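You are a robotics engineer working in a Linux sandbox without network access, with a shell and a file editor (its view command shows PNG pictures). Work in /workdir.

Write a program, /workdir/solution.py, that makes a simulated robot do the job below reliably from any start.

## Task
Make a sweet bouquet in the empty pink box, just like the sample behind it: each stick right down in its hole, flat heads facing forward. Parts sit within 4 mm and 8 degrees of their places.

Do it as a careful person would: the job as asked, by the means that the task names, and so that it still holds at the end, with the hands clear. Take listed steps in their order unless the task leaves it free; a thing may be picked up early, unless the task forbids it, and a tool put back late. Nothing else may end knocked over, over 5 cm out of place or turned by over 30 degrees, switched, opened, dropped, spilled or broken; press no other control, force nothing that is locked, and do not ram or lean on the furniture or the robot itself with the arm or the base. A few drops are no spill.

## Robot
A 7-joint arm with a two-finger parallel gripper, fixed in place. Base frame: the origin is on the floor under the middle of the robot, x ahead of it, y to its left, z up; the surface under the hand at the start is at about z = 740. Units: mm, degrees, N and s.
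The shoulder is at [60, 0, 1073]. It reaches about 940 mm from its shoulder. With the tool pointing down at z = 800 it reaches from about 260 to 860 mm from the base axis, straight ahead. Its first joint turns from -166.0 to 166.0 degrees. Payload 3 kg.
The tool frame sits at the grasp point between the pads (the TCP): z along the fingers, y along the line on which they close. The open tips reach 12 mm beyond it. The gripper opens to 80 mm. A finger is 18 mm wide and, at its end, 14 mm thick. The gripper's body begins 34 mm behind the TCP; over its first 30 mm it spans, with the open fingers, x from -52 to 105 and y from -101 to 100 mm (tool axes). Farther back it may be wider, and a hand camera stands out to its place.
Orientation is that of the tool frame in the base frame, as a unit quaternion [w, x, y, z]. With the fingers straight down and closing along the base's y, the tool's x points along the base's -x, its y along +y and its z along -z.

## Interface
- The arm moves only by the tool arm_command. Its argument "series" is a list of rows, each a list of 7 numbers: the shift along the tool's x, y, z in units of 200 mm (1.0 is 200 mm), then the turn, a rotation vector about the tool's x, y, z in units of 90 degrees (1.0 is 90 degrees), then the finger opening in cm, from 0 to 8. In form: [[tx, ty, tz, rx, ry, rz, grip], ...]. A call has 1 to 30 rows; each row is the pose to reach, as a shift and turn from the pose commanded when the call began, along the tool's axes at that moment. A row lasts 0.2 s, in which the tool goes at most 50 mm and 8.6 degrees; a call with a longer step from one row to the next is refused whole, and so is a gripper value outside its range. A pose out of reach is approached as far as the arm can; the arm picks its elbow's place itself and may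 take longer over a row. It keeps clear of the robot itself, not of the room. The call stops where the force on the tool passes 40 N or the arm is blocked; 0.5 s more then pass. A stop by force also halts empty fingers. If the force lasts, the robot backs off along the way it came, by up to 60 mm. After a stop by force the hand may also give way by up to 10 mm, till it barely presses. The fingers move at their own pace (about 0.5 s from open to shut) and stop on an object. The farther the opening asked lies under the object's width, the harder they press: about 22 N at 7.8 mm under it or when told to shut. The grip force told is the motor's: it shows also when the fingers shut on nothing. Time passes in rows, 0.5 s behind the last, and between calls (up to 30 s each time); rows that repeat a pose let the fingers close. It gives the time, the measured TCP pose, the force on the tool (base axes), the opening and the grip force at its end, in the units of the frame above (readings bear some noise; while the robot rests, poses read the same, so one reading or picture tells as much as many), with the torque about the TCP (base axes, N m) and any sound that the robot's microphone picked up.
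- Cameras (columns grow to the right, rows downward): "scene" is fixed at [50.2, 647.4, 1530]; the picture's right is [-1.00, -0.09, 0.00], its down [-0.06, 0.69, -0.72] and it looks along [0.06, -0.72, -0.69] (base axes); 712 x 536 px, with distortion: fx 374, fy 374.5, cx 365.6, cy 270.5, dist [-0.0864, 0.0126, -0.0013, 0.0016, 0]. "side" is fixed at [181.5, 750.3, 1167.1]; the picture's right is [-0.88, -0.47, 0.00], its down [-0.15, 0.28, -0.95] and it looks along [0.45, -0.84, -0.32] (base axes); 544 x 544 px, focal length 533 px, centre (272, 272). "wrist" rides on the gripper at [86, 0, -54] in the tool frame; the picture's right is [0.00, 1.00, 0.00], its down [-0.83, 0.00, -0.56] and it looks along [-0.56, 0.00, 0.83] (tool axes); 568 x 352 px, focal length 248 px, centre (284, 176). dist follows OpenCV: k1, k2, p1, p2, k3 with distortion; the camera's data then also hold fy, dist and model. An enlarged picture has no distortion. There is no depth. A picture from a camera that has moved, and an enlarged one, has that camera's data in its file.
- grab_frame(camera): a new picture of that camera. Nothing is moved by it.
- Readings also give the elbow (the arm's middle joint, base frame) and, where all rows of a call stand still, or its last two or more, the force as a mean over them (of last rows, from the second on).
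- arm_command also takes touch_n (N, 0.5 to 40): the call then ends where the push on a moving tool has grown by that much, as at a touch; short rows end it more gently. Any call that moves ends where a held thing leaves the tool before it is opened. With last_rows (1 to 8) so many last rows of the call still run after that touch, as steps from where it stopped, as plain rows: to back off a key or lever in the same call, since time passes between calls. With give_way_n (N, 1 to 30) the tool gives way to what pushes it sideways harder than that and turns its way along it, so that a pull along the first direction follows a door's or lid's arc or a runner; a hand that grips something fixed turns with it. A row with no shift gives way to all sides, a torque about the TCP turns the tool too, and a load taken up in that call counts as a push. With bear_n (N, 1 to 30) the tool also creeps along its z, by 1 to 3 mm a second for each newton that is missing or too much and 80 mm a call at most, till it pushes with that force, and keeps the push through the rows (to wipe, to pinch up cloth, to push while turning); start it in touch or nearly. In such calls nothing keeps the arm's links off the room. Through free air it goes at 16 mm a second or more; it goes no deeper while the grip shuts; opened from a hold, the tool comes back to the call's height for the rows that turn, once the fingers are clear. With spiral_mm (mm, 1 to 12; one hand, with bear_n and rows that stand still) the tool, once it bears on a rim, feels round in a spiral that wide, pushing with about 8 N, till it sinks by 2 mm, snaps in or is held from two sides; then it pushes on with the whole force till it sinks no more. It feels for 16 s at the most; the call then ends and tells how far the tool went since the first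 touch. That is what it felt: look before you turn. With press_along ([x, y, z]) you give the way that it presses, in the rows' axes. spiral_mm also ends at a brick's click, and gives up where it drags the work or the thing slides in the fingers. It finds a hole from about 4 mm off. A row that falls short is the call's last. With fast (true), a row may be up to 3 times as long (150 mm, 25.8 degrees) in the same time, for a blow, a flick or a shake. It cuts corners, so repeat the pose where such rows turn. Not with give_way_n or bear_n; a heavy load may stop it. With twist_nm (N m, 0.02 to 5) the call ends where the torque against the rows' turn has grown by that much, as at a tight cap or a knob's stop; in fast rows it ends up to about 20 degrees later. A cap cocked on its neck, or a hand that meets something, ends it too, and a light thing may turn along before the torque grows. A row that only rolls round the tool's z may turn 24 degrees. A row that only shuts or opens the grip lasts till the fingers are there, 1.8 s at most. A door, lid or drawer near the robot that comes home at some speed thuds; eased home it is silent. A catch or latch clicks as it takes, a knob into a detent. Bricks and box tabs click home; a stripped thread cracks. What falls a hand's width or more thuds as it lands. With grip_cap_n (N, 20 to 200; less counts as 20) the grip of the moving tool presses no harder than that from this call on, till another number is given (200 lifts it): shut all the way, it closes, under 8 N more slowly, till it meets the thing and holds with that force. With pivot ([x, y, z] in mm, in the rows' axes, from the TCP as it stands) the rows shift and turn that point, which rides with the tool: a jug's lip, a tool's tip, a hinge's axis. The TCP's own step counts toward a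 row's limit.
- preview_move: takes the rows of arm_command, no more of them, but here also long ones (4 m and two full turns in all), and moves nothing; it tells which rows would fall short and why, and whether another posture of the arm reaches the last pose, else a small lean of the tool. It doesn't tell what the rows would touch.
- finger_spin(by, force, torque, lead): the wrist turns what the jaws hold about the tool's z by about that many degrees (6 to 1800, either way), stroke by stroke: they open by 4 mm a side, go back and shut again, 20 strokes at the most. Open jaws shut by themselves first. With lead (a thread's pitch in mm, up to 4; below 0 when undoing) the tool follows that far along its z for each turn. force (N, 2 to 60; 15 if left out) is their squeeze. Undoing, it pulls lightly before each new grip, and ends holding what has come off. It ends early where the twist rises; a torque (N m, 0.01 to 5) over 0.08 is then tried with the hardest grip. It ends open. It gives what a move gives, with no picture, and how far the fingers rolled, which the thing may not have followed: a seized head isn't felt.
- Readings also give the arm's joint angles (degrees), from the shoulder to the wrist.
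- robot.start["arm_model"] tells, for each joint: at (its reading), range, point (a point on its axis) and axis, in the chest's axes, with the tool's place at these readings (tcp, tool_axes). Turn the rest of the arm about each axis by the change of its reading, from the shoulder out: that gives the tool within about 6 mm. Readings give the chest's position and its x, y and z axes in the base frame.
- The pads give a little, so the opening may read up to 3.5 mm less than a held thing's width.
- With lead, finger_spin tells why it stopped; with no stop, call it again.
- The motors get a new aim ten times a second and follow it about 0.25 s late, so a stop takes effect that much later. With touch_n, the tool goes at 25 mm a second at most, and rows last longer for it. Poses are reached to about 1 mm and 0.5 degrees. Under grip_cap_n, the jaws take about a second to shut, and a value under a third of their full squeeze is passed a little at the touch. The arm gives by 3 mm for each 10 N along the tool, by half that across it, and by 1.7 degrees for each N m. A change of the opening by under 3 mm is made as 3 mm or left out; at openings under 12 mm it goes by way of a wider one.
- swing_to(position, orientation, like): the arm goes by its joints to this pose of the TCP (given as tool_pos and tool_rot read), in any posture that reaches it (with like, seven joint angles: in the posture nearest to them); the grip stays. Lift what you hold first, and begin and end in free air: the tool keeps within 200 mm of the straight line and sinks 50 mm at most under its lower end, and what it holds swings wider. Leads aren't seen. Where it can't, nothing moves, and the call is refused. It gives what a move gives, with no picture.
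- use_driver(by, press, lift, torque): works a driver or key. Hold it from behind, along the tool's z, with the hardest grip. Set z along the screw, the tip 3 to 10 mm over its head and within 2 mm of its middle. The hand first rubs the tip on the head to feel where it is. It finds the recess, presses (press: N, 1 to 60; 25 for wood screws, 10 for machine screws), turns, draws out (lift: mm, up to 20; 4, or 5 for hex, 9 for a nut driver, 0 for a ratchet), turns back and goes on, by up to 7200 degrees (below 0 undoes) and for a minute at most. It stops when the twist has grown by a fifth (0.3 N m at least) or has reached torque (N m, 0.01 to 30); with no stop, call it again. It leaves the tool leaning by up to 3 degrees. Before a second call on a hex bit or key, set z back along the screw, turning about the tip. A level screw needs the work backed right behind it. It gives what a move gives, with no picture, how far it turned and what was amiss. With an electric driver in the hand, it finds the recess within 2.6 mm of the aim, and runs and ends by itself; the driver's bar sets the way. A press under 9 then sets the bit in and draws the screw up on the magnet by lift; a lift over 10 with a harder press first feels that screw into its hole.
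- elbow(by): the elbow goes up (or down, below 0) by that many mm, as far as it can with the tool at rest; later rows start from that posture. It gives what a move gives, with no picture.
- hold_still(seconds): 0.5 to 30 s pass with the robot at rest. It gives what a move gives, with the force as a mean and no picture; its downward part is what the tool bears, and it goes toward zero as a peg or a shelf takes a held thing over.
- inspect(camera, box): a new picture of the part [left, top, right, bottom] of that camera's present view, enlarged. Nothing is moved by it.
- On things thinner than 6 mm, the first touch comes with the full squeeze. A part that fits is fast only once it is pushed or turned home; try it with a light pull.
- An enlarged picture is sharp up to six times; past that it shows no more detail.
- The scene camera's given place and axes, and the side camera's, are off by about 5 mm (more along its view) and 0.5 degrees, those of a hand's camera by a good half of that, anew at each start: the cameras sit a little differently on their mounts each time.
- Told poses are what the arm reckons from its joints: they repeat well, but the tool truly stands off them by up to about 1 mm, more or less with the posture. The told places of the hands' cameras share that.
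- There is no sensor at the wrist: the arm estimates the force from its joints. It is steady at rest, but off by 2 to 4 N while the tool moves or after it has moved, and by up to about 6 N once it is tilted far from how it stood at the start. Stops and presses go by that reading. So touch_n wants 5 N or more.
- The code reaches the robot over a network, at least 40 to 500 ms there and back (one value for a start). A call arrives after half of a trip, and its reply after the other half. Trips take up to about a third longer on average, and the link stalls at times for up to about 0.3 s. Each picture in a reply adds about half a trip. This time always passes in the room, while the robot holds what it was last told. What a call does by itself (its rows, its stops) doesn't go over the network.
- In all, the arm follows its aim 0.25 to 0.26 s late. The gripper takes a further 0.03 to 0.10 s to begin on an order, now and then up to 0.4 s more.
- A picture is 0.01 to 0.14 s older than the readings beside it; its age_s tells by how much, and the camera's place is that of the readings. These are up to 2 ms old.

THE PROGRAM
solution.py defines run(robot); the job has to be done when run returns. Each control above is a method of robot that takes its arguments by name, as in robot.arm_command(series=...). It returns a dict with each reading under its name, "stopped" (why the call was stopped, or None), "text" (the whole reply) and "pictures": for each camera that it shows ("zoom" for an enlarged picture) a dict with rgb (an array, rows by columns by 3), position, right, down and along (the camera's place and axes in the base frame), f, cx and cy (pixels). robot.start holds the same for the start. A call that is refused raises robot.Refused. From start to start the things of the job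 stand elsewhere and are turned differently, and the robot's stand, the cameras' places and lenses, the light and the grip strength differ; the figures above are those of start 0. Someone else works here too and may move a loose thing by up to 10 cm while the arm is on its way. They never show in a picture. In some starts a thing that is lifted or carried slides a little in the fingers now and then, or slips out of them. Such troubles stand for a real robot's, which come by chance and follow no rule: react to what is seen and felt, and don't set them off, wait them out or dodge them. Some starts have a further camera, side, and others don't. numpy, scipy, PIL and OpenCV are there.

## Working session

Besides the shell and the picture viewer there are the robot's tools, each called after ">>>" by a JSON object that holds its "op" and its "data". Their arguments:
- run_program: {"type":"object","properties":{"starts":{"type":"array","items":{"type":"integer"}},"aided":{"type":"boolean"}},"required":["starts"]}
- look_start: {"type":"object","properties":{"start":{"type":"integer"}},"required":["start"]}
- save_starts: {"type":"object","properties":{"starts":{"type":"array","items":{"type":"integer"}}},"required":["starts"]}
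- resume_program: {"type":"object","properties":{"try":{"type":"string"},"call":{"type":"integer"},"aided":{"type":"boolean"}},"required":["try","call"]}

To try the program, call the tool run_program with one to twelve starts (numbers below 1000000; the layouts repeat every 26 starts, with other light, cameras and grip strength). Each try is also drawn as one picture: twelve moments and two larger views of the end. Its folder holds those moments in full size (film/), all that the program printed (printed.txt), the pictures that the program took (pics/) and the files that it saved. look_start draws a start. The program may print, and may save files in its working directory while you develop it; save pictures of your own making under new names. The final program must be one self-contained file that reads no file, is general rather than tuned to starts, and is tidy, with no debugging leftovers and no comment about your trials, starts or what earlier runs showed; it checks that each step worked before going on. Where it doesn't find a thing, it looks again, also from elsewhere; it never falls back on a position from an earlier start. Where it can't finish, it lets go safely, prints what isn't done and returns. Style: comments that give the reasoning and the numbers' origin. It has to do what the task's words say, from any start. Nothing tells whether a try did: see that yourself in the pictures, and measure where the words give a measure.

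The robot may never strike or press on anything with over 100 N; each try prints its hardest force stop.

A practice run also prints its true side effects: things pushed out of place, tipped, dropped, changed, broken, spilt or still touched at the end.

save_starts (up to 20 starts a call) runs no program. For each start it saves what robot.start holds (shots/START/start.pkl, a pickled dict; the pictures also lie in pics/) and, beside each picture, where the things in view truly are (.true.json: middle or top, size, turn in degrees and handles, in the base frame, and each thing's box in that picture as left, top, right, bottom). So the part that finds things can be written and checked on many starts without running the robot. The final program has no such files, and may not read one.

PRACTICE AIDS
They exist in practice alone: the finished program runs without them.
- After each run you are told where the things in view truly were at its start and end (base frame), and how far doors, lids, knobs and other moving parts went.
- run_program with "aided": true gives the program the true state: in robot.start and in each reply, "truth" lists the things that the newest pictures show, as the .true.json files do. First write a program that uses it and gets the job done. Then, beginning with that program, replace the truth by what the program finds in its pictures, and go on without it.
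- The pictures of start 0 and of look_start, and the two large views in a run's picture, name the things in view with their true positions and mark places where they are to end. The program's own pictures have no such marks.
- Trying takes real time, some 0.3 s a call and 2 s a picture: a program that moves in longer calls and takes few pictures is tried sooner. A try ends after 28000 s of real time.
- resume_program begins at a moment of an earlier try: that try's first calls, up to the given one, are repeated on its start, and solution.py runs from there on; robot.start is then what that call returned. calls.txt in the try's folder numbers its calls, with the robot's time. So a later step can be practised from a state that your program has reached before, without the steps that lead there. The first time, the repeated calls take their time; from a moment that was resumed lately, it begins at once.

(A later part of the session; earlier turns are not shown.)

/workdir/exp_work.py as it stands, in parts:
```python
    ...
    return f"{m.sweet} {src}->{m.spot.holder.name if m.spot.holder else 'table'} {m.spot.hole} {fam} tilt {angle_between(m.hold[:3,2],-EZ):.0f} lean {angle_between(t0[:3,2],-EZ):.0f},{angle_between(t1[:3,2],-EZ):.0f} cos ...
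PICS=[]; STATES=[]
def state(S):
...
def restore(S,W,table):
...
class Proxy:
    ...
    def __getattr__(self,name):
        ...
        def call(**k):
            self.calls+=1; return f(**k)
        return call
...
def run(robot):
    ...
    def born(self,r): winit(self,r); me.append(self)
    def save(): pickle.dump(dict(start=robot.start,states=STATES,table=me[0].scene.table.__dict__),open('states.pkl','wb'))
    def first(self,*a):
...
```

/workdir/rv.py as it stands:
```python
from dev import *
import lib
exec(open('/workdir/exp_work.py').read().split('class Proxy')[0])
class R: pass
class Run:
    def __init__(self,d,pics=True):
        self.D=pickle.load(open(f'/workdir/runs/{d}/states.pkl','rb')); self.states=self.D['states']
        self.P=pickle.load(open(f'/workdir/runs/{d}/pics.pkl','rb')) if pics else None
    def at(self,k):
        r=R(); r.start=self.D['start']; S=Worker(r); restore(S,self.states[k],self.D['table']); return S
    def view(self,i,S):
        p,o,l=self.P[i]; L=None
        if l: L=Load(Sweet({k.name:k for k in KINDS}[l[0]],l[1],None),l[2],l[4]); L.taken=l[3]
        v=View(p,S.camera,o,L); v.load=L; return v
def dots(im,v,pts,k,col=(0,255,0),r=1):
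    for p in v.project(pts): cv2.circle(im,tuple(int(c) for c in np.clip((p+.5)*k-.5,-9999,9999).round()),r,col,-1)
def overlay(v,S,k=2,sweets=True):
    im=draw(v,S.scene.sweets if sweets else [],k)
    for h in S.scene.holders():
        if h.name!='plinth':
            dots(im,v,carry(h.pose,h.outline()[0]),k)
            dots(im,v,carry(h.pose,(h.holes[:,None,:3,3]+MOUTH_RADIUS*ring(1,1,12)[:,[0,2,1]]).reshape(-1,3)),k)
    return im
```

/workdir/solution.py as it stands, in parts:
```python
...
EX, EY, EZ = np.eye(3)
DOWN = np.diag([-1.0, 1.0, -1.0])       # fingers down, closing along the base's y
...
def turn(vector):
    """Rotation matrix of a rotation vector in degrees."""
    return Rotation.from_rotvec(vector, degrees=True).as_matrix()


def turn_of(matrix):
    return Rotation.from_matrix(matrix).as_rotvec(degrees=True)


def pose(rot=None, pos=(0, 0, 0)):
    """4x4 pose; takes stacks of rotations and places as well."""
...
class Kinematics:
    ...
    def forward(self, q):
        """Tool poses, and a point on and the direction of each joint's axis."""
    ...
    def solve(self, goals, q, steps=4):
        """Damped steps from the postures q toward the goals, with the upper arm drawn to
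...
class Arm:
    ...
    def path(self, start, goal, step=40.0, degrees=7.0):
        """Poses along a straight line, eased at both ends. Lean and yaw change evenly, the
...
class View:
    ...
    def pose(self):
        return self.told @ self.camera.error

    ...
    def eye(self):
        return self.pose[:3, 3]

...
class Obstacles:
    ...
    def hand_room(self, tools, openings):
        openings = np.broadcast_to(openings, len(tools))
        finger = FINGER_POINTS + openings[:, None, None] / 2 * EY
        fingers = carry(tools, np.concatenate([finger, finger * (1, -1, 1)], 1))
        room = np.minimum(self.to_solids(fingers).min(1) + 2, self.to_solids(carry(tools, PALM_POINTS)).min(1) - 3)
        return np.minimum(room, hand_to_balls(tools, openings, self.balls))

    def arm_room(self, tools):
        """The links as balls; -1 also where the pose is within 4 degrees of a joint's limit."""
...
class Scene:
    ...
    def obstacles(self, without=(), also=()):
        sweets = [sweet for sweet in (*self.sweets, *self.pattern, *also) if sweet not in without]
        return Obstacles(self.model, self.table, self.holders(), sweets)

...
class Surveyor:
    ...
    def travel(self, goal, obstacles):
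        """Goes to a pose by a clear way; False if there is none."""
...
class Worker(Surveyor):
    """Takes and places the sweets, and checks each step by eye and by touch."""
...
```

View /workdir/v/a.png

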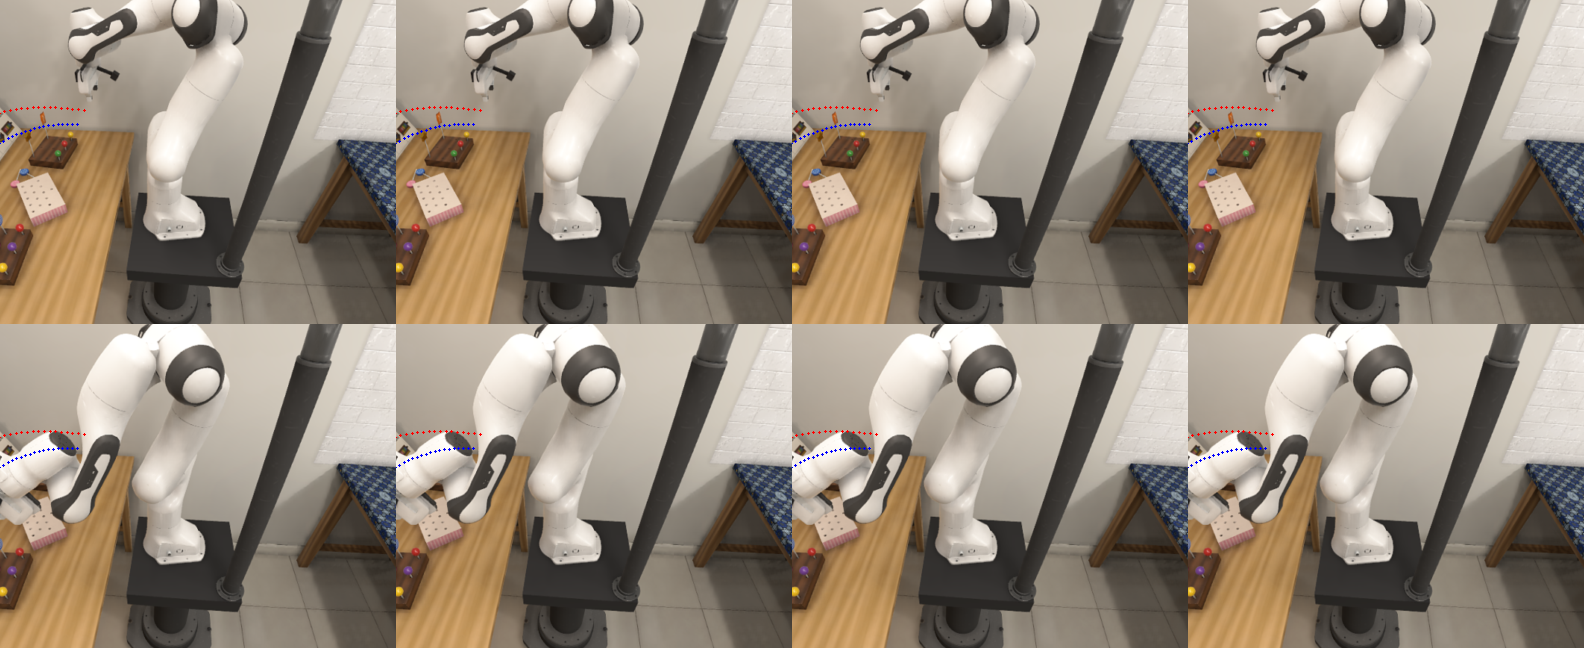

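```bash
cd /workdir && cat > t.py <<'EOF'
from rv import *
r=Run('019_start1',False); S=r.at(0); M=S.arm.model
def P(p,q): return pose(Rotation.from_quat(q[1:]+q[:1]).as_matrix(),p)
a=P([468.5, -160.6, 1079.0],[0.455, 0.195, 0.857, 0.146]); b=P([524.4, -178.6, 927.4],[0.59, 0.17, 0.765, 0.195])
def track(q,poses,w=np.ones(7)):
    q=np.array(q,float)[None]
    for g in poses:
        for _ in range(2):
            tool,points,axes=M.forward(q); miss=np.r_[(g-tool[0])[:3,3]/300,np.radians(turn_of(g[:3,:3]@tool[0,:3,:3].T))]
            J=np.concatenate([np.cross(axes,tool[:,None,:3,3]-points)/300,axes],2)[0]
            q=np.clip(q+np.degrees((w[:,None]*J)@np.linalg.solve(J.T@(w[:,None]*J)+1e-5*np.eye(6),miss)),M.low,M.high)
    return q[0]
print(track([30.0, -49.5, -74.5, 158.7, -86.8, 1.1, 57.9],S.arm.path(a,b,5,2)),'real [52.4, -98.7, -110.6, 139.4, -163.0, 11.1, 84.0]')
EOF
python3 t.py
python3 - <<'EOF'
s=open('/workdir/exp_work.py').read()
s=s.replace("            self.calls+=1; return f(**k)","            self.calls+=1; r=f(**k); CALLS.append((name,k,{a:b for a,b in r.items() if a not in ('pictures','text')})); return r")
s=s.replace("PICS=[]; STATES=[]","PICS=[]; STATES=[]; CALLS=[]").replace("states=STATES,table","states=STATES,calls=CALLS,table")
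open('/workdir/exp_work.py','w').write(s)
EOF
(cat src/*.py; cat exp_work.py; cat <<'EOF'
def run(robot):
    robot=Proxy(robot); S=Worker(robot); keys=pickle.load(open('/workdir/v/keys.pkl','rb')); now=np.r_[robot.start['joint angles'],robot.start['pictures']['wrist']['rgb'].mean((0,1))]
    W=pickle.load(open(f'/workdir/v/w/full{keys[min(keys,key=lambda k:np.abs(np.array(k)-now).sum())]}.pkl','rb')); restore(S,dict(W,z=W['table']['z']),W['table'])
    arm=S.arm; rng=np.random.default_rng(int(now[0]*10)%100); ob=S.scene.obstacles(); n=0
    while n<40:
        g=pose(turn(np.r_[rng.normal(0,28,2),0])@turn(rng.uniform(-180,180)*EZ)@DOWN,(rng.uniform(400,750),rng.uniform(-300,300),rng.uniform(1000,1060)))
        if min(ob.arm_room(g[None])[0].min(),ob.hand_room(g[None],80).min())>20: S.travel(g,ob); n+=1
    pickle.dump((robot.start,CALLS),open('calls.pkl','wb'))
EOF
) > solution.py
```

```text
[  52.   -99.  -111.2  139.5 -161.2   11.4   80.8] real [52.4, -98.7, -110.6, 139.4, -163.0, 11.1, 84.0]
```

>>> {"op": "run_program", "data": {"starts": [0]}}

```text
start 0: the program ran to its end; ended at 238 s after 51 calls; force stops 0; side effects: none; picture: runs/024_start0/film.png
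truly, at the start (base frame, mm): bouquet box middle [535.0, -48.0, 762.0], turned -53.0 degrees; ball lollipop middle [520.0, 284.0, 785.0], turned -87.0 degrees; ball lollipop middle [528.0, 136.0, 785.0], turned -87.0 degrees; swirl lollipop middle [581.0, 286.0, 806.0], turned -87.0 degrees; bow pick middle [586.0, 213.0, 774.0], turned -87.0 degrees; swirl lollipop middle [590.0, 139.0, 806.0], turned -87.0 degrees; toffee pick middle [642.0, 289.0, 831.0], turned -87.0 degrees; star pick middle [646.0, 215.0, 828.0], turned -87.0 degrees; toffee pick middle [649.0, 143.0, 831.0], turned -87.0 degrees; ball lollipop middle [530.0, -269.0, 785.0], turned -95.0 degrees; ball lollipop middle [523.0, -343.0, 785.0], turned -95.0 degrees; ball lollipop middle [517.0, -416.0, 785.0], turned -95.0 degrees; swirl lollipop middle [643.0, -189.0, 746.0], turned 62.0 degrees; swirl lollipop middle [694.0, -169.0, 746.0], turned -169.0 degrees; star pick middle [652.0, -281.0, 828.0], turned -95.0 degrees; toffee pick middle [639.0, -427.0, 831.0], turned -95.0 degrees
truly, at the end (base frame, mm): bouquet box middle [535.0, -48.0, 762.0], turned -53.0 degrees; ball lollipop middle [520.0, 284.0, 785.0], turned -87.0 degrees; ball lollipop middle [528.0, 136.0, 785.0], turned -87.0 degrees; swirl lollipop middle [581.0, 286.0, 806.0], turned -87.0 degrees; bow pick middle [586.0, 213.0, 774.0], turned -87.0 degrees; swirl lollipop middle [590.0, 139.0, 806.0], turned -87.0 degrees; toffee pick middle [642.0, 289.0, 831.0], turned -87.0 degrees; star pick middle [646.0, 215.0, 828.0], turned -87.0 degrees; toffee pick middle [649.0, 143.0, 831.0], turned -87.0 degrees; ball lollipop middle [530.0, -269.0, 785.0], turned -95.0 degrees; ball lollipop middle [523.0, -343.0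, 785.0], turned -95.0 degrees; ball lollipop middle [517.0, -416.0, 785.0], turned -95.0 degrees; swirl lollipop middle [643.0, -189.0, 746.0], turned 62.0 degrees; swirl lollipop middle [694.0, -169.0, 746.0], turned -169.0 degrees; star pick middle [652.0, -281.0, 828.0], turned -95.0 degrees; toffee pick middle [639.0, -427.0, 831.0], turned -95.0 degrees
```

```bash
cd /workdir && wc -l src/*.py && cat mk.sh
```

```text
   105 src/a_geom.py
   148 src/b_arm.py
   181 src/c_things.py
   180 src/d_view.py
   211 src/e_find.py
   285 src/f_sweets.py
   178 src/g_room.py
   357 src/h_scene.py
   507 src/i_plan.py
   305 src/j_work.py
    24 src/k_run.py
  2481 total
#!/bin/bash
# mk.sh [MODE] : dev build; MODE = None | "'pre'" | "('017_start1',123)"
cd /workdir; (cat src/*.py exp_work.py; echo "MODE=${1:-None}") > solution.py; python3 -m py_compile solution.py && wc -l solution.py
```

```bash
cd /workdir && cat src/a_geom.py src/b_arm.py
```

```text
import functools
import itertools
from collections import Counter

import cv2
import numpy as np
from scipy import ndimage
from scipy.optimize import least_squares
from scipy.spatial import cKDTree
from scipy.spatial.transform import Rotation

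# ---------------------------------------------------------------- geometry

EX, EY, EZ = np.eye(3)
DOWN = np.diag([-1.0, 1.0, -1.0])       # fingers down, closing along the base's y


def unit(v):
    v = np.asarray(v, float)
    return v / np.maximum(np.linalg.norm(v, axis=-1, keepdims=True), 1e-9)


def turn(vector):
    """Rotation matrix of a rotation vector in degrees."""
    return Rotation.from_rotvec(vector, degrees=True).as_matrix()


def turn_of(matrix):
    return Rotation.from_matrix(matrix).as_rotvec(degrees=True)


def pose(rot=None, pos=(0, 0, 0)):
    """4x4 pose; takes stacks of rotations and places as well."""
    rot = np.eye(3) if rot is None else np.asarray(rot, float)
    pos = np.asarray(pos, float)
    out = np.zeros(np.broadcast_shapes(rot.shape[:-2], pos.shape[:-1]) + (4, 4))
    out[..., :3, :3], out[..., :3, 3], out[..., 3, 3] = rot, pos, 1
    return out


def inverse(t):
    rot = np.swapaxes(t[..., :3, :3], -1, -2)
    return pose(rot, -(rot @ t[..., :3, 3:])[..., 0])


def carry(t, points):
    """Points given in the frame t (or in each of a stack), in the frame that t is given in."""
    origin = t[:3, 3] if t.ndim == 2 else t[:, None, :3, 3]
    return np.asarray(points, float) @ np.swapaxes(t[..., :3, :3], -1, -2) + origin


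def shifted(t, by):
    return pose(t[..., :3, :3], t[..., :3, 3] + by)


def backed(tool, by):
    """A tool pose drawn back along its fingers."""
    return shifted(tool, -by * tool[..., :3, 2])


def frame_of(z, y, origin=(0, 0, 0)):
    """The frame with this z axis whose y axis is nearest to the given one."""
    z, x = np.broadcast_arrays(unit(z), unit(np.cross(y, z)))
    return pose(np.stack([x, np.cross(z, x), z], -1), origin)


def angle_between(a, b):
    return np.degrees(np.arccos(np.clip((unit(a) * unit(b)).sum(-1), -1, 1)))


def heading(v):
    return np.degrees(np.arctan2(v[..., 1], v[..., 0]))


def wrap(degrees, period=360):
    return (degrees + period / 2) % period - period / 2


def swing(a, b):
    """The shortest rotation that takes direction a to direction b."""
    return turn(unit(np.cross(a, b)) * np.asarray(angle_between(a, b))[..., None])


def lean_and_yaw(rot):
    """A tool orientation as a yaw about the vertical, then a lean (rotation vector)."""
    lean = swing(-EZ, rot[..., :, 2])
    return turn_of(lean), heading(-(np.swapaxes(lean, -1, -2) @ rot)[..., :, 0])


def difference(a, b):
    """How far two poses are apart, in mm and in degrees."""
    return np.linalg.norm((a - b)[:3, 3]), np.linalg.norm(turn_of(a[:3, :3].T @ b[:3, :3]))


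def between(a, b, share):
    return pose(turn(share * turn_of(b[:3, :3] @ a[:3, :3].T)) @ a[:3, :3], (a + share * (b - a))[:3, 3])


def lattice(*axes):
    return np.stack(np.meshgrid(*axes, indexing="ij"), -1).reshape(-1, len(axes))


def span(low, high, step):
    return np.linspace(low, high, max(2, int(np.ceil((high - low) / step)) + 1))


# ---------------------------------------------------------------- the arm

class Kinematics:
    """The arm's model as the robot tells it, for many postures at once."""

    def __init__(self, start):
        model = start["arm_model"]
        chest = pose(np.array(start["chest axes"]).T, start["chest position"])
        self.at = np.array(model["at"])
        self.low, self.high = np.array(model["range"]).T
        self.points = carry(chest, model["point"])
        self.axes = unit(np.array(model["axis"]) @ chest[:3, :3].T)
        self.tool = chest @ pose(np.array(model["tool_axes"]).T, model["tcp"])
        self.cross = [np.cross(np.eye(3), axis) for axis in self.axes]

    def forward(self, q):
        """Tool poses, and a point on and the direction of each joint's axis."""
        rot, pos = np.tile(np.eye(3), (len(q), 1, 1)), np.zeros((len(q), 3))
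        points, axes = [], []
        for i, k in enumerate(self.cross):
            a = np.radians(q[:, i] - self.at[i])[:, None, None]
            points.append(rot @ self.points[i] + pos)
            axes.append(rot @ self.axes[i])
            rot = rot @ (np.eye(3) + np.sin(a) * k + (1 - np.cos(a)) * (k @ k))
            pos = points[-1] - rot @ self.points[i]
        return pose(rot, pos) @ self.tool, np.stack(points, 1), np.stack(axes, 1)

    def solve(self, goals, q, steps=4):
        """Damped steps from the postures q toward the goals, with the upper arm drawn to
        its unrolled posture as the robot does it. Gives the postures and what is left."""
        q = np.array(q, float)
        for step in range(steps + 1):
            tool, points, axes = self.forward(q)
            spin = turn_of(goals[:, :3, :3] @ np.swapaxes(tool[:, :3, :3], 1, 2))
            miss = np.c_[(goals - tool)[:, :3, 3] / 300, np.radians(spin)]
            if step == steps:
                return q, 300 * np.linalg.norm(miss, axis=1)
            jac = np.concatenate([np.cross(axes, tool[:, None, :3, 3] - points) / 300, axes], 2)
            pull = np.zeros_like(q)
            pull[:, 2] = -0.1 * np.radians(q[:, 2]) * (step < steps - 2)
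            normal = np.swapaxes(jac, 1, 2) @ jac + 1e-3 * np.eye(6)
            rest = miss - (pull[:, None] @ jac)[:, 0]
            change = np.degrees(pull + (jac @ np.linalg.solve(normal, rest[..., None]))[..., 0])
            change /= np.maximum(1, np.abs(change).max(1, keepdims=True) / 25)
            q = np.clip(q + change, self.low, self.high)

    def posture(self, goals):
        """The elbow-up posture for each tool pose, and how many degrees it keeps from the
        joints' limits (below zero where the pose is out of reach)."""
        bearing = heading(goals[:, :3, 3] - 210 * goals[:, :3, 2] - self.points[0])
        roll = bearing - lean_and_yaw(goals[:, :3, :3])[1]
        middle = (self.low[6] + self.high[6]) / 2
        q = np.tile([0.0, 20, 0, 105, 0, 55, 0], (len(goals), 1))
        q[:, 0], q[:, 6] = bearing, middle + wrap(roll - middle)
        q, miss = self.solve(goals, q, 14)
        room = np.minimum(q - self.low, self.high - q)
        room[:, 3] = np.minimum(room[:, 3], q[:, 3] - 27)   # the arm is stretched at 27 degrees
        return q, np.where(miss < 1, room.min(1), -1)


class Arm:
    """Moves the tool to poses in the base frame and keeps track of the commanded pose."""

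    def __init__(self, robot):
        self.robot = robot
        self.model = Kinematics(robot.start)
        self.reading = robot.start
        self.aim = self.measured()
        self.opening = 80.0
        self.load = None

    def measured(self):
        w, x, y, z = self.reading["tool_rot"]
        return pose(Rotation.from_quat([x, y, z, w]).as_matrix(), self.reading["tool_pos"])

    def joints(self):
        return np.array(self.reading["joint angles"], float)

    def width(self):
        return self.reading["gripper_width"]

    def span(self):
        """How far apart the fingers are or are about to be."""
        return max(self.opening, self.width())

    def holds(self):
        """The pads give a little, so a held thing reads up to 3.5 mm narrower than it is."""
        return bool(self.load) and max(self.load.width - 4, 1) < self.width() < self.load.width + 4

    def grip(self, opening):
        self.opening = min(opening, 80.0)
        self.follow([self.aim])

    def rows(self, poses):
        local = inverse(self.aim) @ np.asarray(poses)
        grip = np.full(len(local), self.opening / 10)
        return np.c_[local[:, :3, 3] / 200, turn_of(local[:, :3, :3]) / 90, grip].tolist()

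    def path(self, start, goal, step=40.0, degrees=7.0):
        """Poses along a straight line, eased at both ends. Lean and yaw change evenly, the
        yaw that way round which keeps the last joint inside its range."""
        ends = np.array([start, goal])
        lean, yaw = lean_and_yaw(ends[:, :3, :3])
        change = wrap(yaw[1] - yaw[0])
        shift = goal[:3, 3] - start[:3, 3]
        if np.abs(turn_of(start[:3, :3].T @ goal[:3, :3])).max() > 5 or np.linalg.norm(shift) > 80:
            q = self.model.posture(ends)[0]
            wanted = (q[1, 0] - q[0, 0]) - (q[1, 6] - q[0, 6])
            change = wanted + wrap(change - wanted)
        count = max(np.linalg.norm(shift) / step, (np.linalg.norm(lean[1] - lean[0]) + abs(change)) / degrees)
        ramp = np.arange(np.ceil(count) + 2) + 1
        s = np.cumsum(np.minimum(np.minimum(ramp, ramp[::-1]), 3))[:, None]
        s = s / s[-1]
        rot = turn(lean[0] + s * (lean[1] - lean[0])) @ turn((yaw[0] + s * change) * EZ) @ DOWN
        return pose(rot, start[:3, 3] + s * shift)

    def follow(self, poses, **options):
        """Runs through the poses; tells whether the last one was reached. After a stop, or
        a row that fell short, the robot counts on from about where the tool stands. What is
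        wrong with that guess is worked off over the next readings, each good to 0.5 mm."""
        for first in range(0, len(poses), 30):
            part = poses[first:first + 30]
            self.reading = self.robot.arm_command(series=self.rows(part), **options)
            short = any(key.startswith("out of reach") for key in self.reading)
            if self.reading["stopped"] or short:
                self.aim = self.measured()
                return False
            self.aim = between(part[-1], self.measured(), 0.35)
        return True

    def move(self, goal, step=40.0, **options):
        return self.follow(self.path(self.aim, goal, step), **options)

    def touch(self, goal, force):
        """Goes toward a pose till the push has grown by `force`. A stop takes 0.25 s, in which
        rows of 3 mm go 4 mm. The force reading wanders, so a stop counts only if it comes
        again at the same place."""
        for _ in range(4):
            start, way = self.aim, unit((goal - self.aim)[:3, 3])
            if self.move(goal, step=3, touch_n=force):
                return
            gained = (self.aim - start)[:3, 3] @ way
            self.aim = pose(goal[:3, :3], start[:3, 3] + gained * way)      # a touch ends on the row's line
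            if gained < 3 or difference(self.aim, goal)[0] < 3:
                return
            log("      stop", difference(goal, self.measured())[0], np.array(self.reading["contact_force"]))  # DEV
```

```bash
cd /workdir && cat src/c_things.py src/g_room.py
```

```text
# ---------------------------------------------------------------- the things of the job
# All sizes are in mm and were measured on the kit itself in enlarged pictures.

TABLE_Z = 740.0             # told; the calibration on the box refines it
REACH = 1020.0              # from the base's axis; nothing farther off can be fetched
STICK_RADIUS = 2.25
TIP_RADIUS = 1.7
HOLE_DEPTH = 30.0
PLINTH_HEIGHT = 34.0        # the sample stands on one
MOUTH_RADIUS = 5.2          # the holes are countersunk


def ring(rx, rz, count=32):
    a = np.arange(count) * 2 * np.pi / count
    return np.c_[rx * np.cos(a), np.zeros(count), rz * np.sin(a)]


def both_faces(points, half):
    return np.r_[points + half * EY, points - half * EY]


def ball_head():
    k = np.arange(300) + 0.5            # a golden-angle spiral covers a sphere evenly
    z = 1 - k / 150
    return [13.6 * np.c_[np.sqrt(1 - z * z) * np.cos(2.4 * k), np.sqrt(1 - z * z) * np.sin(2.4 * k), z]]


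def swirl_head():
    layers = [(20, 0), (20, 3), (19.2, 5), (17, 6), (11, 6), (4, 6)]
    return [np.vstack([both_faces(ring(r, r, int(2.4 * r)), half) for r, half in layers])]


def toffee_head():
    """A pillow: full thickness in the middle, flat at the seams."""
    u, v = lattice(span(-1, 1, 0.25), span(-1, 1, 0.15)).T
    half = 0.5 + 6.5 * np.sqrt(1 - u ** 2) * (1 - v ** 2) ** 0.8
    x, z = u * (15.5 + v ** 2), 28.5 * v
    return [np.r_[np.c_[x, half, z], np.c_[x, -half, z]]]


def star_head():
    """Five kites round the middle."""
    kite = np.array([[0, 0, 0], [-7, 0, 9.7], [0, 0, 24.2], [7, 0, 9.7], [0, 0, 0]])
    kite = np.vstack([kite[:-1] + s * np.diff(kite, axis=0) for s in (0, 0.33, 0.67)])
    return [np.r_[kite, both_faces(kite, 6)] @ turn(72 * k * EY) for k in range(5)]


def bow_head():
    loops = [ring(10, 9, 20) + side * 12.5 * EX for side in (-1, 1)]
    return [np.r_[loop, both_faces(loop, 6.5)] for loop in loops] + [both_faces(ring(4, 7, 8), 8)]


class Kind:
    """A sort of sweet. Its frame is in the middle of the head: z up the stick, y out of the
    flat face. `reach` is the way from there to the stick's tip; the head is given as convex
    parts."""

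    def __init__(self, name, colours, reach, parts):
        self.name, self.colours, self.reach, self.parts = name, colours, reach, parts
        head = np.vstack(parts)
        self.head = head[np.unique(np.round(head / 4), axis=0, return_index=True)[1]]
        self.half = np.abs(head).max(0)
        self.tip = -reach * EZ
        self.neck = -head[:, 2].min()
        stick = span(-reach + STICK_RADIUS, -self.neck, 4)[:, None] * EZ
        # the whole sweet as small balls (x, y, z, radius), for clearances
        self.body = np.r_[np.c_[self.head, np.full(len(self.head), 0.3)],
                          np.c_[stick, np.full(len(stick), STICK_RADIUS)]]


BALL = Kind("ball", ("red", "yellow", "green", "purple"), 64.5, ball_head())
SWIRL = Kind("swirl", ("blue", "pink"), 100.0, swirl_head())
BOW = Kind("bow", ("pink",), 46.0, bow_head())
TOFFEE = Kind("toffee", ("orange",), 141.5, toffee_head())
STAR = Kind("star", ("gold",), 140.0, star_head())
KINDS = (BALL, SWIRL, BOW, TOFFEE, STAR)
SORTS = [(kind, colour) for kind in KINDS for colour in kind.colours]


class Holder:
    """A block with holes. Its frame is in the middle of its top, with -y to the front. A
    hole's frame is in its mouth, with z out of it and y as the holder's."""

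    def __init__(self, name, size, holes, shade):
        self.name, self.size, self.shade = name, np.array(size, float), shade
        self.holes = np.array([pose(turn(fan * EY), (x, y, 0)) for x, y, fan in holes])
        self.pose = None

    def seat(self, hole, kind):
        """The pose of a sweet that stands right down in a hole and faces forward."""
        return self.pose @ self.holes[hole] @ pose(pos=(kind.reach - HOLE_DEPTH) * EZ)

    def rows(self):
        """The holes row by row, from the front."""
        return [list(row) for _, row in itertools.groupby(range(len(self.holes)), lambda hole: self.holes[hole, 1, 3])]

    def distance(self, points):
        """Signed distance from the block."""
        local = (points - self.pose[:3, 3]) @ self.pose[:3, :3] + self.size[2] / 2 * EZ
        return box_distance(np.abs(local) - self.size / 2)

    def corners(self):
        """The four lower corners, then the four upper ones."""
        x, y, z = self.size
        return carry(self.pose, lattice([-z, 0], [-y / 2, y / 2], [-x / 2, x / 2])[:, ::-1])

    def may_hide(self, point, eye):
        """False if both lie outside the same face."""
        local = carry(inverse(self.pose), [point, eye]) + self.size[2] / 2 * EZ
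        return not ((local.min(0) > self.size / 2) | (local.max(0) < -self.size / 2)).any()

    def outline(self, step=6.0):
        """Points along the top's rim, with their outward normals."""
        points, normals = [], []
        for axis, side in itertools.product((0, 1), (-1, 1)):
            along = span(-self.size[1 - axis] / 2, self.size[1 - axis] / 2, step)[:, None]
            normal = side * np.eye(3)[axis]
            points.append(normal * self.size / 2 + along * np.eye(3)[1 - axis])
            normals.append(np.tile(normal, (len(along), 1)))
        return np.vstack(points), np.vstack(normals)


def box_distance(excess):
    """Signed distance from a box, given by how much each coordinate passes its half size."""
    return np.sqrt((np.maximum(excess, 0) ** 2).sum(-1)) + np.minimum(excess.max(-1), 0)


def bouquet_box(name):
    """Each hole as x, y and the angle by which it fans out sideways (the sample's sticks)."""
    rows = {-48: [(0, 0)], -16: [(0, 0), (38, 7), (76, 14)], 16: [(20, 4), (60, 12)],
            47: [(0, 0), (38, 8.7), (76, 17)]}
    holes = sorted({(side * x, y, side * fan) for y, row in rows.items() for x, fan in row
                    for side in (-1, 1)}, key=lambda hole: (hole[1], hole[0]))
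    return Holder(name, (210, 132, 45), holes, "white")


def stand():
    holes = [(x, y, 0) for y in (-61.7, 0, 61.7) for x in (-74, 0, 74)]
    return Holder("stand", (190, 160, 36), holes, "dark")


def plinth(sample):
    block = Holder("plinth", (236, 158, PLINTH_HEIGHT), [], "wood")
    block.pose = shifted(sample.pose, -sample.size[2] * EZ)
    return block


class Sweet:
    def __init__(self, kind, colour, place, holder=None, hole=None):
        self.kind, self.colour, self.pose = kind, colour, place
        self.holder, self.hole = holder, hole       # where its stick is in, if anywhere
        self.quality, self.seen_close = 0.0, False
        self.amiss = False      # in its hole, but not as it should be

    def __str__(self):
        return f"{self.colour} {self.kind.name}"

    def shade(self):
        return "ribbon" if self.kind is BOW and abs(self.pose[2, 1]) > 0.5 else self.colour

    def body(self):
        return np.c_[carry(self.pose, self.kind.body[:, :3]), self.kind.body[:, 3]]


# The hand as boxes in the tool frame (lower and upper corner): the told sizes, and the rest
# as pictures of the hand show it. A finger's y counts from its pad.
FINGER = np.array([((-9, 0, -8), (9, 14, 12)),
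                   ((-10.5, 4, -18), (10.5, 21, -8)),
                   ((-10.5, 8, -34), (10.5, 27, -18))], float)
PALM = np.array([((-22, -103, -120), (22, 105, -34)),       # body and its cable
                 ((-52, -25, -84), (-22, 25, -40)),         # block on the body's back
                 ((68, -14, -78), (106, 14, -35)),          # camera
                 ((22, -7, -96), (72, 7, -56)),             # its bracket
                 ((-33, -50, -100), (33, 50, -65)),         # flange
                 ((10, -80, -145), (80, -10, -100))], float)    # knob on the last link


def box_points(boxes, step):
    """Points over boxes, their corners among them."""
    return np.vstack([lattice(*[span(*ends, step) for ends in box.T]) for box in boxes])


# ---------------------------------------------------------------- keeping clear

FAR = 25.0          # more room than this counts for nothing
NEED = 2.0          # room at the work: about 1 mm each for the arm and for what it has seen
FINGER_POINTS, PALM_POINTS = box_points(FINGER, 99), box_points(PALM, 45)
LAST_LINK = np.array([0, 0, -1.0]) * np.array([[140], [175], [210], [245]])


class Obstacles:
    """What the arm has to keep clear of. Rooms are in mm, for stacks of poses. Fingertips
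    may come 2 mm nearer to a level top than to anything else, since its height is known
    best; the rest of the hand stays 3 mm farther off, the arm's links by their thickness."""

    def __init__(self, model, table, holders, sweets):
        self.model, self.table, self.holders = model, table, holders
        rims = [carry(holder.pose, holder.outline(4)[0]) for holder in holders]
        self.balls = np.vstack([[0, 0, 0, 0]] + [sweet.body() for sweet in sweets]
                               + [np.c_[rim, np.zeros(len(rim))] for rim in rims])
        self.tree = cKDTree(self.balls[:, :3])

    def to_solids(self, points):
        """Distance from the table, the walls, the pillars and the blocks."""
        room = np.minimum(points[..., 2] - self.table.z, self.table.distance(points))
        for holder in self.holders:
            near = np.abs(points - holder.pose[:3, 3]).max(-1) < 240
            near &= points[..., 2] < holder.pose[2, 3] + 4 * FAR
            room[near] = np.minimum(room[near], holder.distance(points[near]))
        return room

    def to_balls(self, points, limit=FAR):
        distance, index = self.tree.query(points, distance_upper_bound=limit + STICK_RADIUS)
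        return np.minimum(distance - self.balls[index % len(self.balls), 3], limit)

    def to_all(self, points, limit=FAR):
        return np.minimum(self.to_solids(points), self.to_balls(points, limit))

    def hand_room(self, tools, openings):
        openings = np.broadcast_to(openings, len(tools))
        finger = FINGER_POINTS + openings[:, None, None] / 2 * EY
        fingers = carry(tools, np.concatenate([finger, finger * (1, -1, 1)], 1))
        room = np.minimum(self.to_solids(fingers).min(1) + 2, self.to_solids(carry(tools, PALM_POINTS)).min(1) - 3)
        return np.minimum(room, hand_to_balls(tools, openings, self.balls))

    def arm_room(self, tools):
        """The links as balls; -1 also where the pose is within 4 degrees of a joint's limit."""
        q, slack = self.model.posture(tools)
        _, points, axes = self.model.forward(q)
        elbow, wrist = points[:, 3], points[:, 5]
        links = np.stack([wrist + 45 * axes[:, 5], wrist - 45 * axes[:, 5]]
                         + [wrist + s * (elbow - wrist) for s in (0.25, 0.5, 0.75, 1)], 1)
        room = np.minimum(self.to_all(links, 80 + FAR).min(1) - 80,
                          self.to_all(carry(tools, LAST_LINK), 56 + FAR).min(1) - 56)
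        return np.where(slack > 4, room, -1), q

    def sweet_room(self, kind, places):
        return (self.to_all(carry(places, kind.body[:, :3])) - kind.body[:, 3]).min(1)

    def in_sight(self, target, eyes):
        """Whether the lines from a target to the eyes are free, but for the first 35 mm."""
        lines = target + unit(eyes - target)[:, None] * np.arange(35, 260, 8)[:, None]
        return self.to_all(lines).min(1) > 6


def hand_to_balls(tools, openings, balls):
    room = np.full(len(tools), FAR)
    low, high = tools[:, :3, 3].min(0) - 200, tools[:, :3, 3].max(0) + 200
    balls = balls[((balls[:, :3] > low) & (balls[:, :3] < high)).all(1)]
    local = carry(inverse(tools), balls[:, :3])
    which, ball = np.nonzero(((local > PALM[:, 0].min(0) - FAR) & (local < (106 + FAR, 105 + FAR, 12 + FAR))).all(-1))
    local = local[which, ball]
    from_pad = np.c_[local[:, 0], np.abs(local[:, 1]) - openings[which] / 2, local[:, 2]]
    for points, boxes, margin in ((from_pad, FINGER, 0), (local, PALM, 3)):
        for box in boxes:
            distance = box_distance(np.abs(points - box.mean(0)) - (box[1] - box[0]) / 2)
            np.minimum.at(room, which, distance - balls[ball, 3] - margin)
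    return room


class Load:
    """A sweet in the hand: its pose in the tool frame, now and as it was taken."""

    def __init__(self, sweet, grip, width):
        self.sweet, self.grip, self.taken, self.width = sweet, grip, grip, width
        self.unsure = False     # it has not gone into a hole, so it may not lie as it seems to


def stations_above(tool):
    """A pose and poses higher up, also nearer to the base and more upright, as reach and
    walls may ask for."""
    inward = -unit(tool[:3, 3] * (1, 1, 0))
    lean, _ = lean_and_yaw(tool[:3, :3])
    found = [tool]
    for height, (way, share) in itertools.product((930, 1000, 1080, 1150), ((0, 0), (70, 0.3), (180, 0.7))):
        if height > tool[2, 3] - way / 3:
            place = (*(tool[:3, 3] + way * inward)[:2], max(height, tool[2, 3]))
            found.append(pose(turn(-share * lean) @ tool[:3, :3], place))
    return np.array(found)


def find_way(arm, obstacles, start, goal, opening, load=None):
    """The shortest clear way from pose to pose, over a station above each end. Gives the
    poses to go to, one after the other, or None."""
    def rooms(tools):
        room, q = obstacles.arm_room(tools)
        room = np.minimum(room, obstacles.hand_room(tools, opening))
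        if load:
            room = np.minimum(room, obstacles.sweet_room(load.sweet.kind, tools @ load.grip))
        return room, q

    ends = np.array([start, goal])
    at_ends = np.minimum(rooms(ends)[0] - 1, NEED)

    def clear(tools):
        """The room asked for grows to 12 mm away from the ends, where the arm goes faster."""
        room, q = rooms(tools)
        moved = np.linalg.norm(carry(tools, 100 * np.eye(3))[:, None] - carry(ends, 100 * np.eye(3)), axis=-1).max(-1)
        return room >= np.minimum((at_ends + 0.12 * moved).min(1), 12), q

    checked = {}

    def leg_clear(a, b):
        key = a.tobytes() + b.tobytes()
        if key not in checked:
            good, q = clear(arm.path(a, b, step=10, degrees=3.5))
            checked[key] = good.all() and np.abs(np.diff(q, axis=0)).max() < 25
        return checked[key]

    def length(way):
        return sum(np.linalg.norm((b - a)[:3, 3]) + 30 * np.any(a != b) for a, b in zip(way, way[1:]))

    outs, ins = ([tools[0], *tools[1:][clear(tools[1:])[0]]] if len(tools) > 1 else tools
                 for tools in map(stations_above, ends))
    for way in sorted(([start, a, b, goal] for a in outs for b in ins), key=length):
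        legs = [(a, b) for a, b in zip(way, way[1:]) if np.any(a != b)]
        if all(leg_clear(*leg) for leg in legs[:1] + legs[:0:-1]):
            return [b for _, b in legs]
    return None


def backdrops(obstacles, tool, load):
    """Poses near the given one and turned like it, from which the camera sees the held stick
    against bare wood; the nearest first."""
    table, kind = obstacles.table, load.sweet.kind
    shifts = lattice(span(-200, 200, 40), span(-200, 200, 40), (0, 60, 120))
    shifts = shifts[np.argsort(np.linalg.norm(shifts, axis=1))]
    points = carry(tool @ load.grip, np.outer((0.6, 0.8, 1, 1.15), kind.tip))
    lines = points + span(0, 600, 10)[:, None, None] * unit(points - (tool @ MOUNT)[:3, 3]) + shifts[:, None, None]
    room = np.min([obstacles.to_balls(lines) - 8, table.distance(lines), table.inside(lines)]
                  + [holder.distance(lines) - 8 for holder in obstacles.holders if holder.shade == "white"], 0)
    ended = lines[..., 2] < table.z
    tools = shifted(tool, shifts[((room > 0) | ended).all((1, 2)) & ended[:, -1].all(1)])
    if not len(tools):
        return tools
    room = np.min([obstacles.hand_room(tools, load.width), obstacles.arm_room(tools)[0],
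                   obstacles.sweet_room(kind, tools @ load.grip)], 0)
    return tools[room > 12]


def view_poses(arm, obstacles, target, distance, wanted):
    """Tool poses from which the camera looks at a target, as nearly as can be from the
    wanted direction; the best first. The target lies 6 degrees off the picture's middle,
    away from the fingers."""
    aside = unit(np.cross(wanted, (0.3, 0.9, 0.1)))
    offs = [(0, 0)] + list(itertools.product((14, 28, 42), range(0, 360, 45)))
    ways = np.array([turn(about * wanted) @ turn(off * aside) @ wanted for off, about in offs])
    ways = ways[ways[:, 2] > 0.55]
    rolls = pose(turn(np.arange(0, 360, 20)[:, None] * EZ) @ turn(-6 * EX))
    tools = (frame_of(-ways, (0.3, 0.9, 0), target + distance * ways)[:, None] @ rolls @ inverse(MOUNT)).reshape(-1, 4, 4)
    cost = np.repeat(angle_between(ways, wanted) + 25 * ~obstacles.in_sight(target, target + distance * ways), len(rolls))
    lean = angle_between(tools[:, :3, 2], -EZ)
    room, q = obstacles.arm_room(tools)
    cost += 0.5 * np.maximum(lean - 30, 0) + 0.06 * np.abs(q - arm.joints()).max(1)
    if arm.load:
        room = np.minimum(room, obstacles.sweet_room(arm.load.sweet.kind, tools @ arm.load.grip))
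    good = (lean < 55) & (np.minimum(room, obstacles.hand_room(tools, arm.span())) > 15)
    return tools[good][np.argsort(cost[good])]
```

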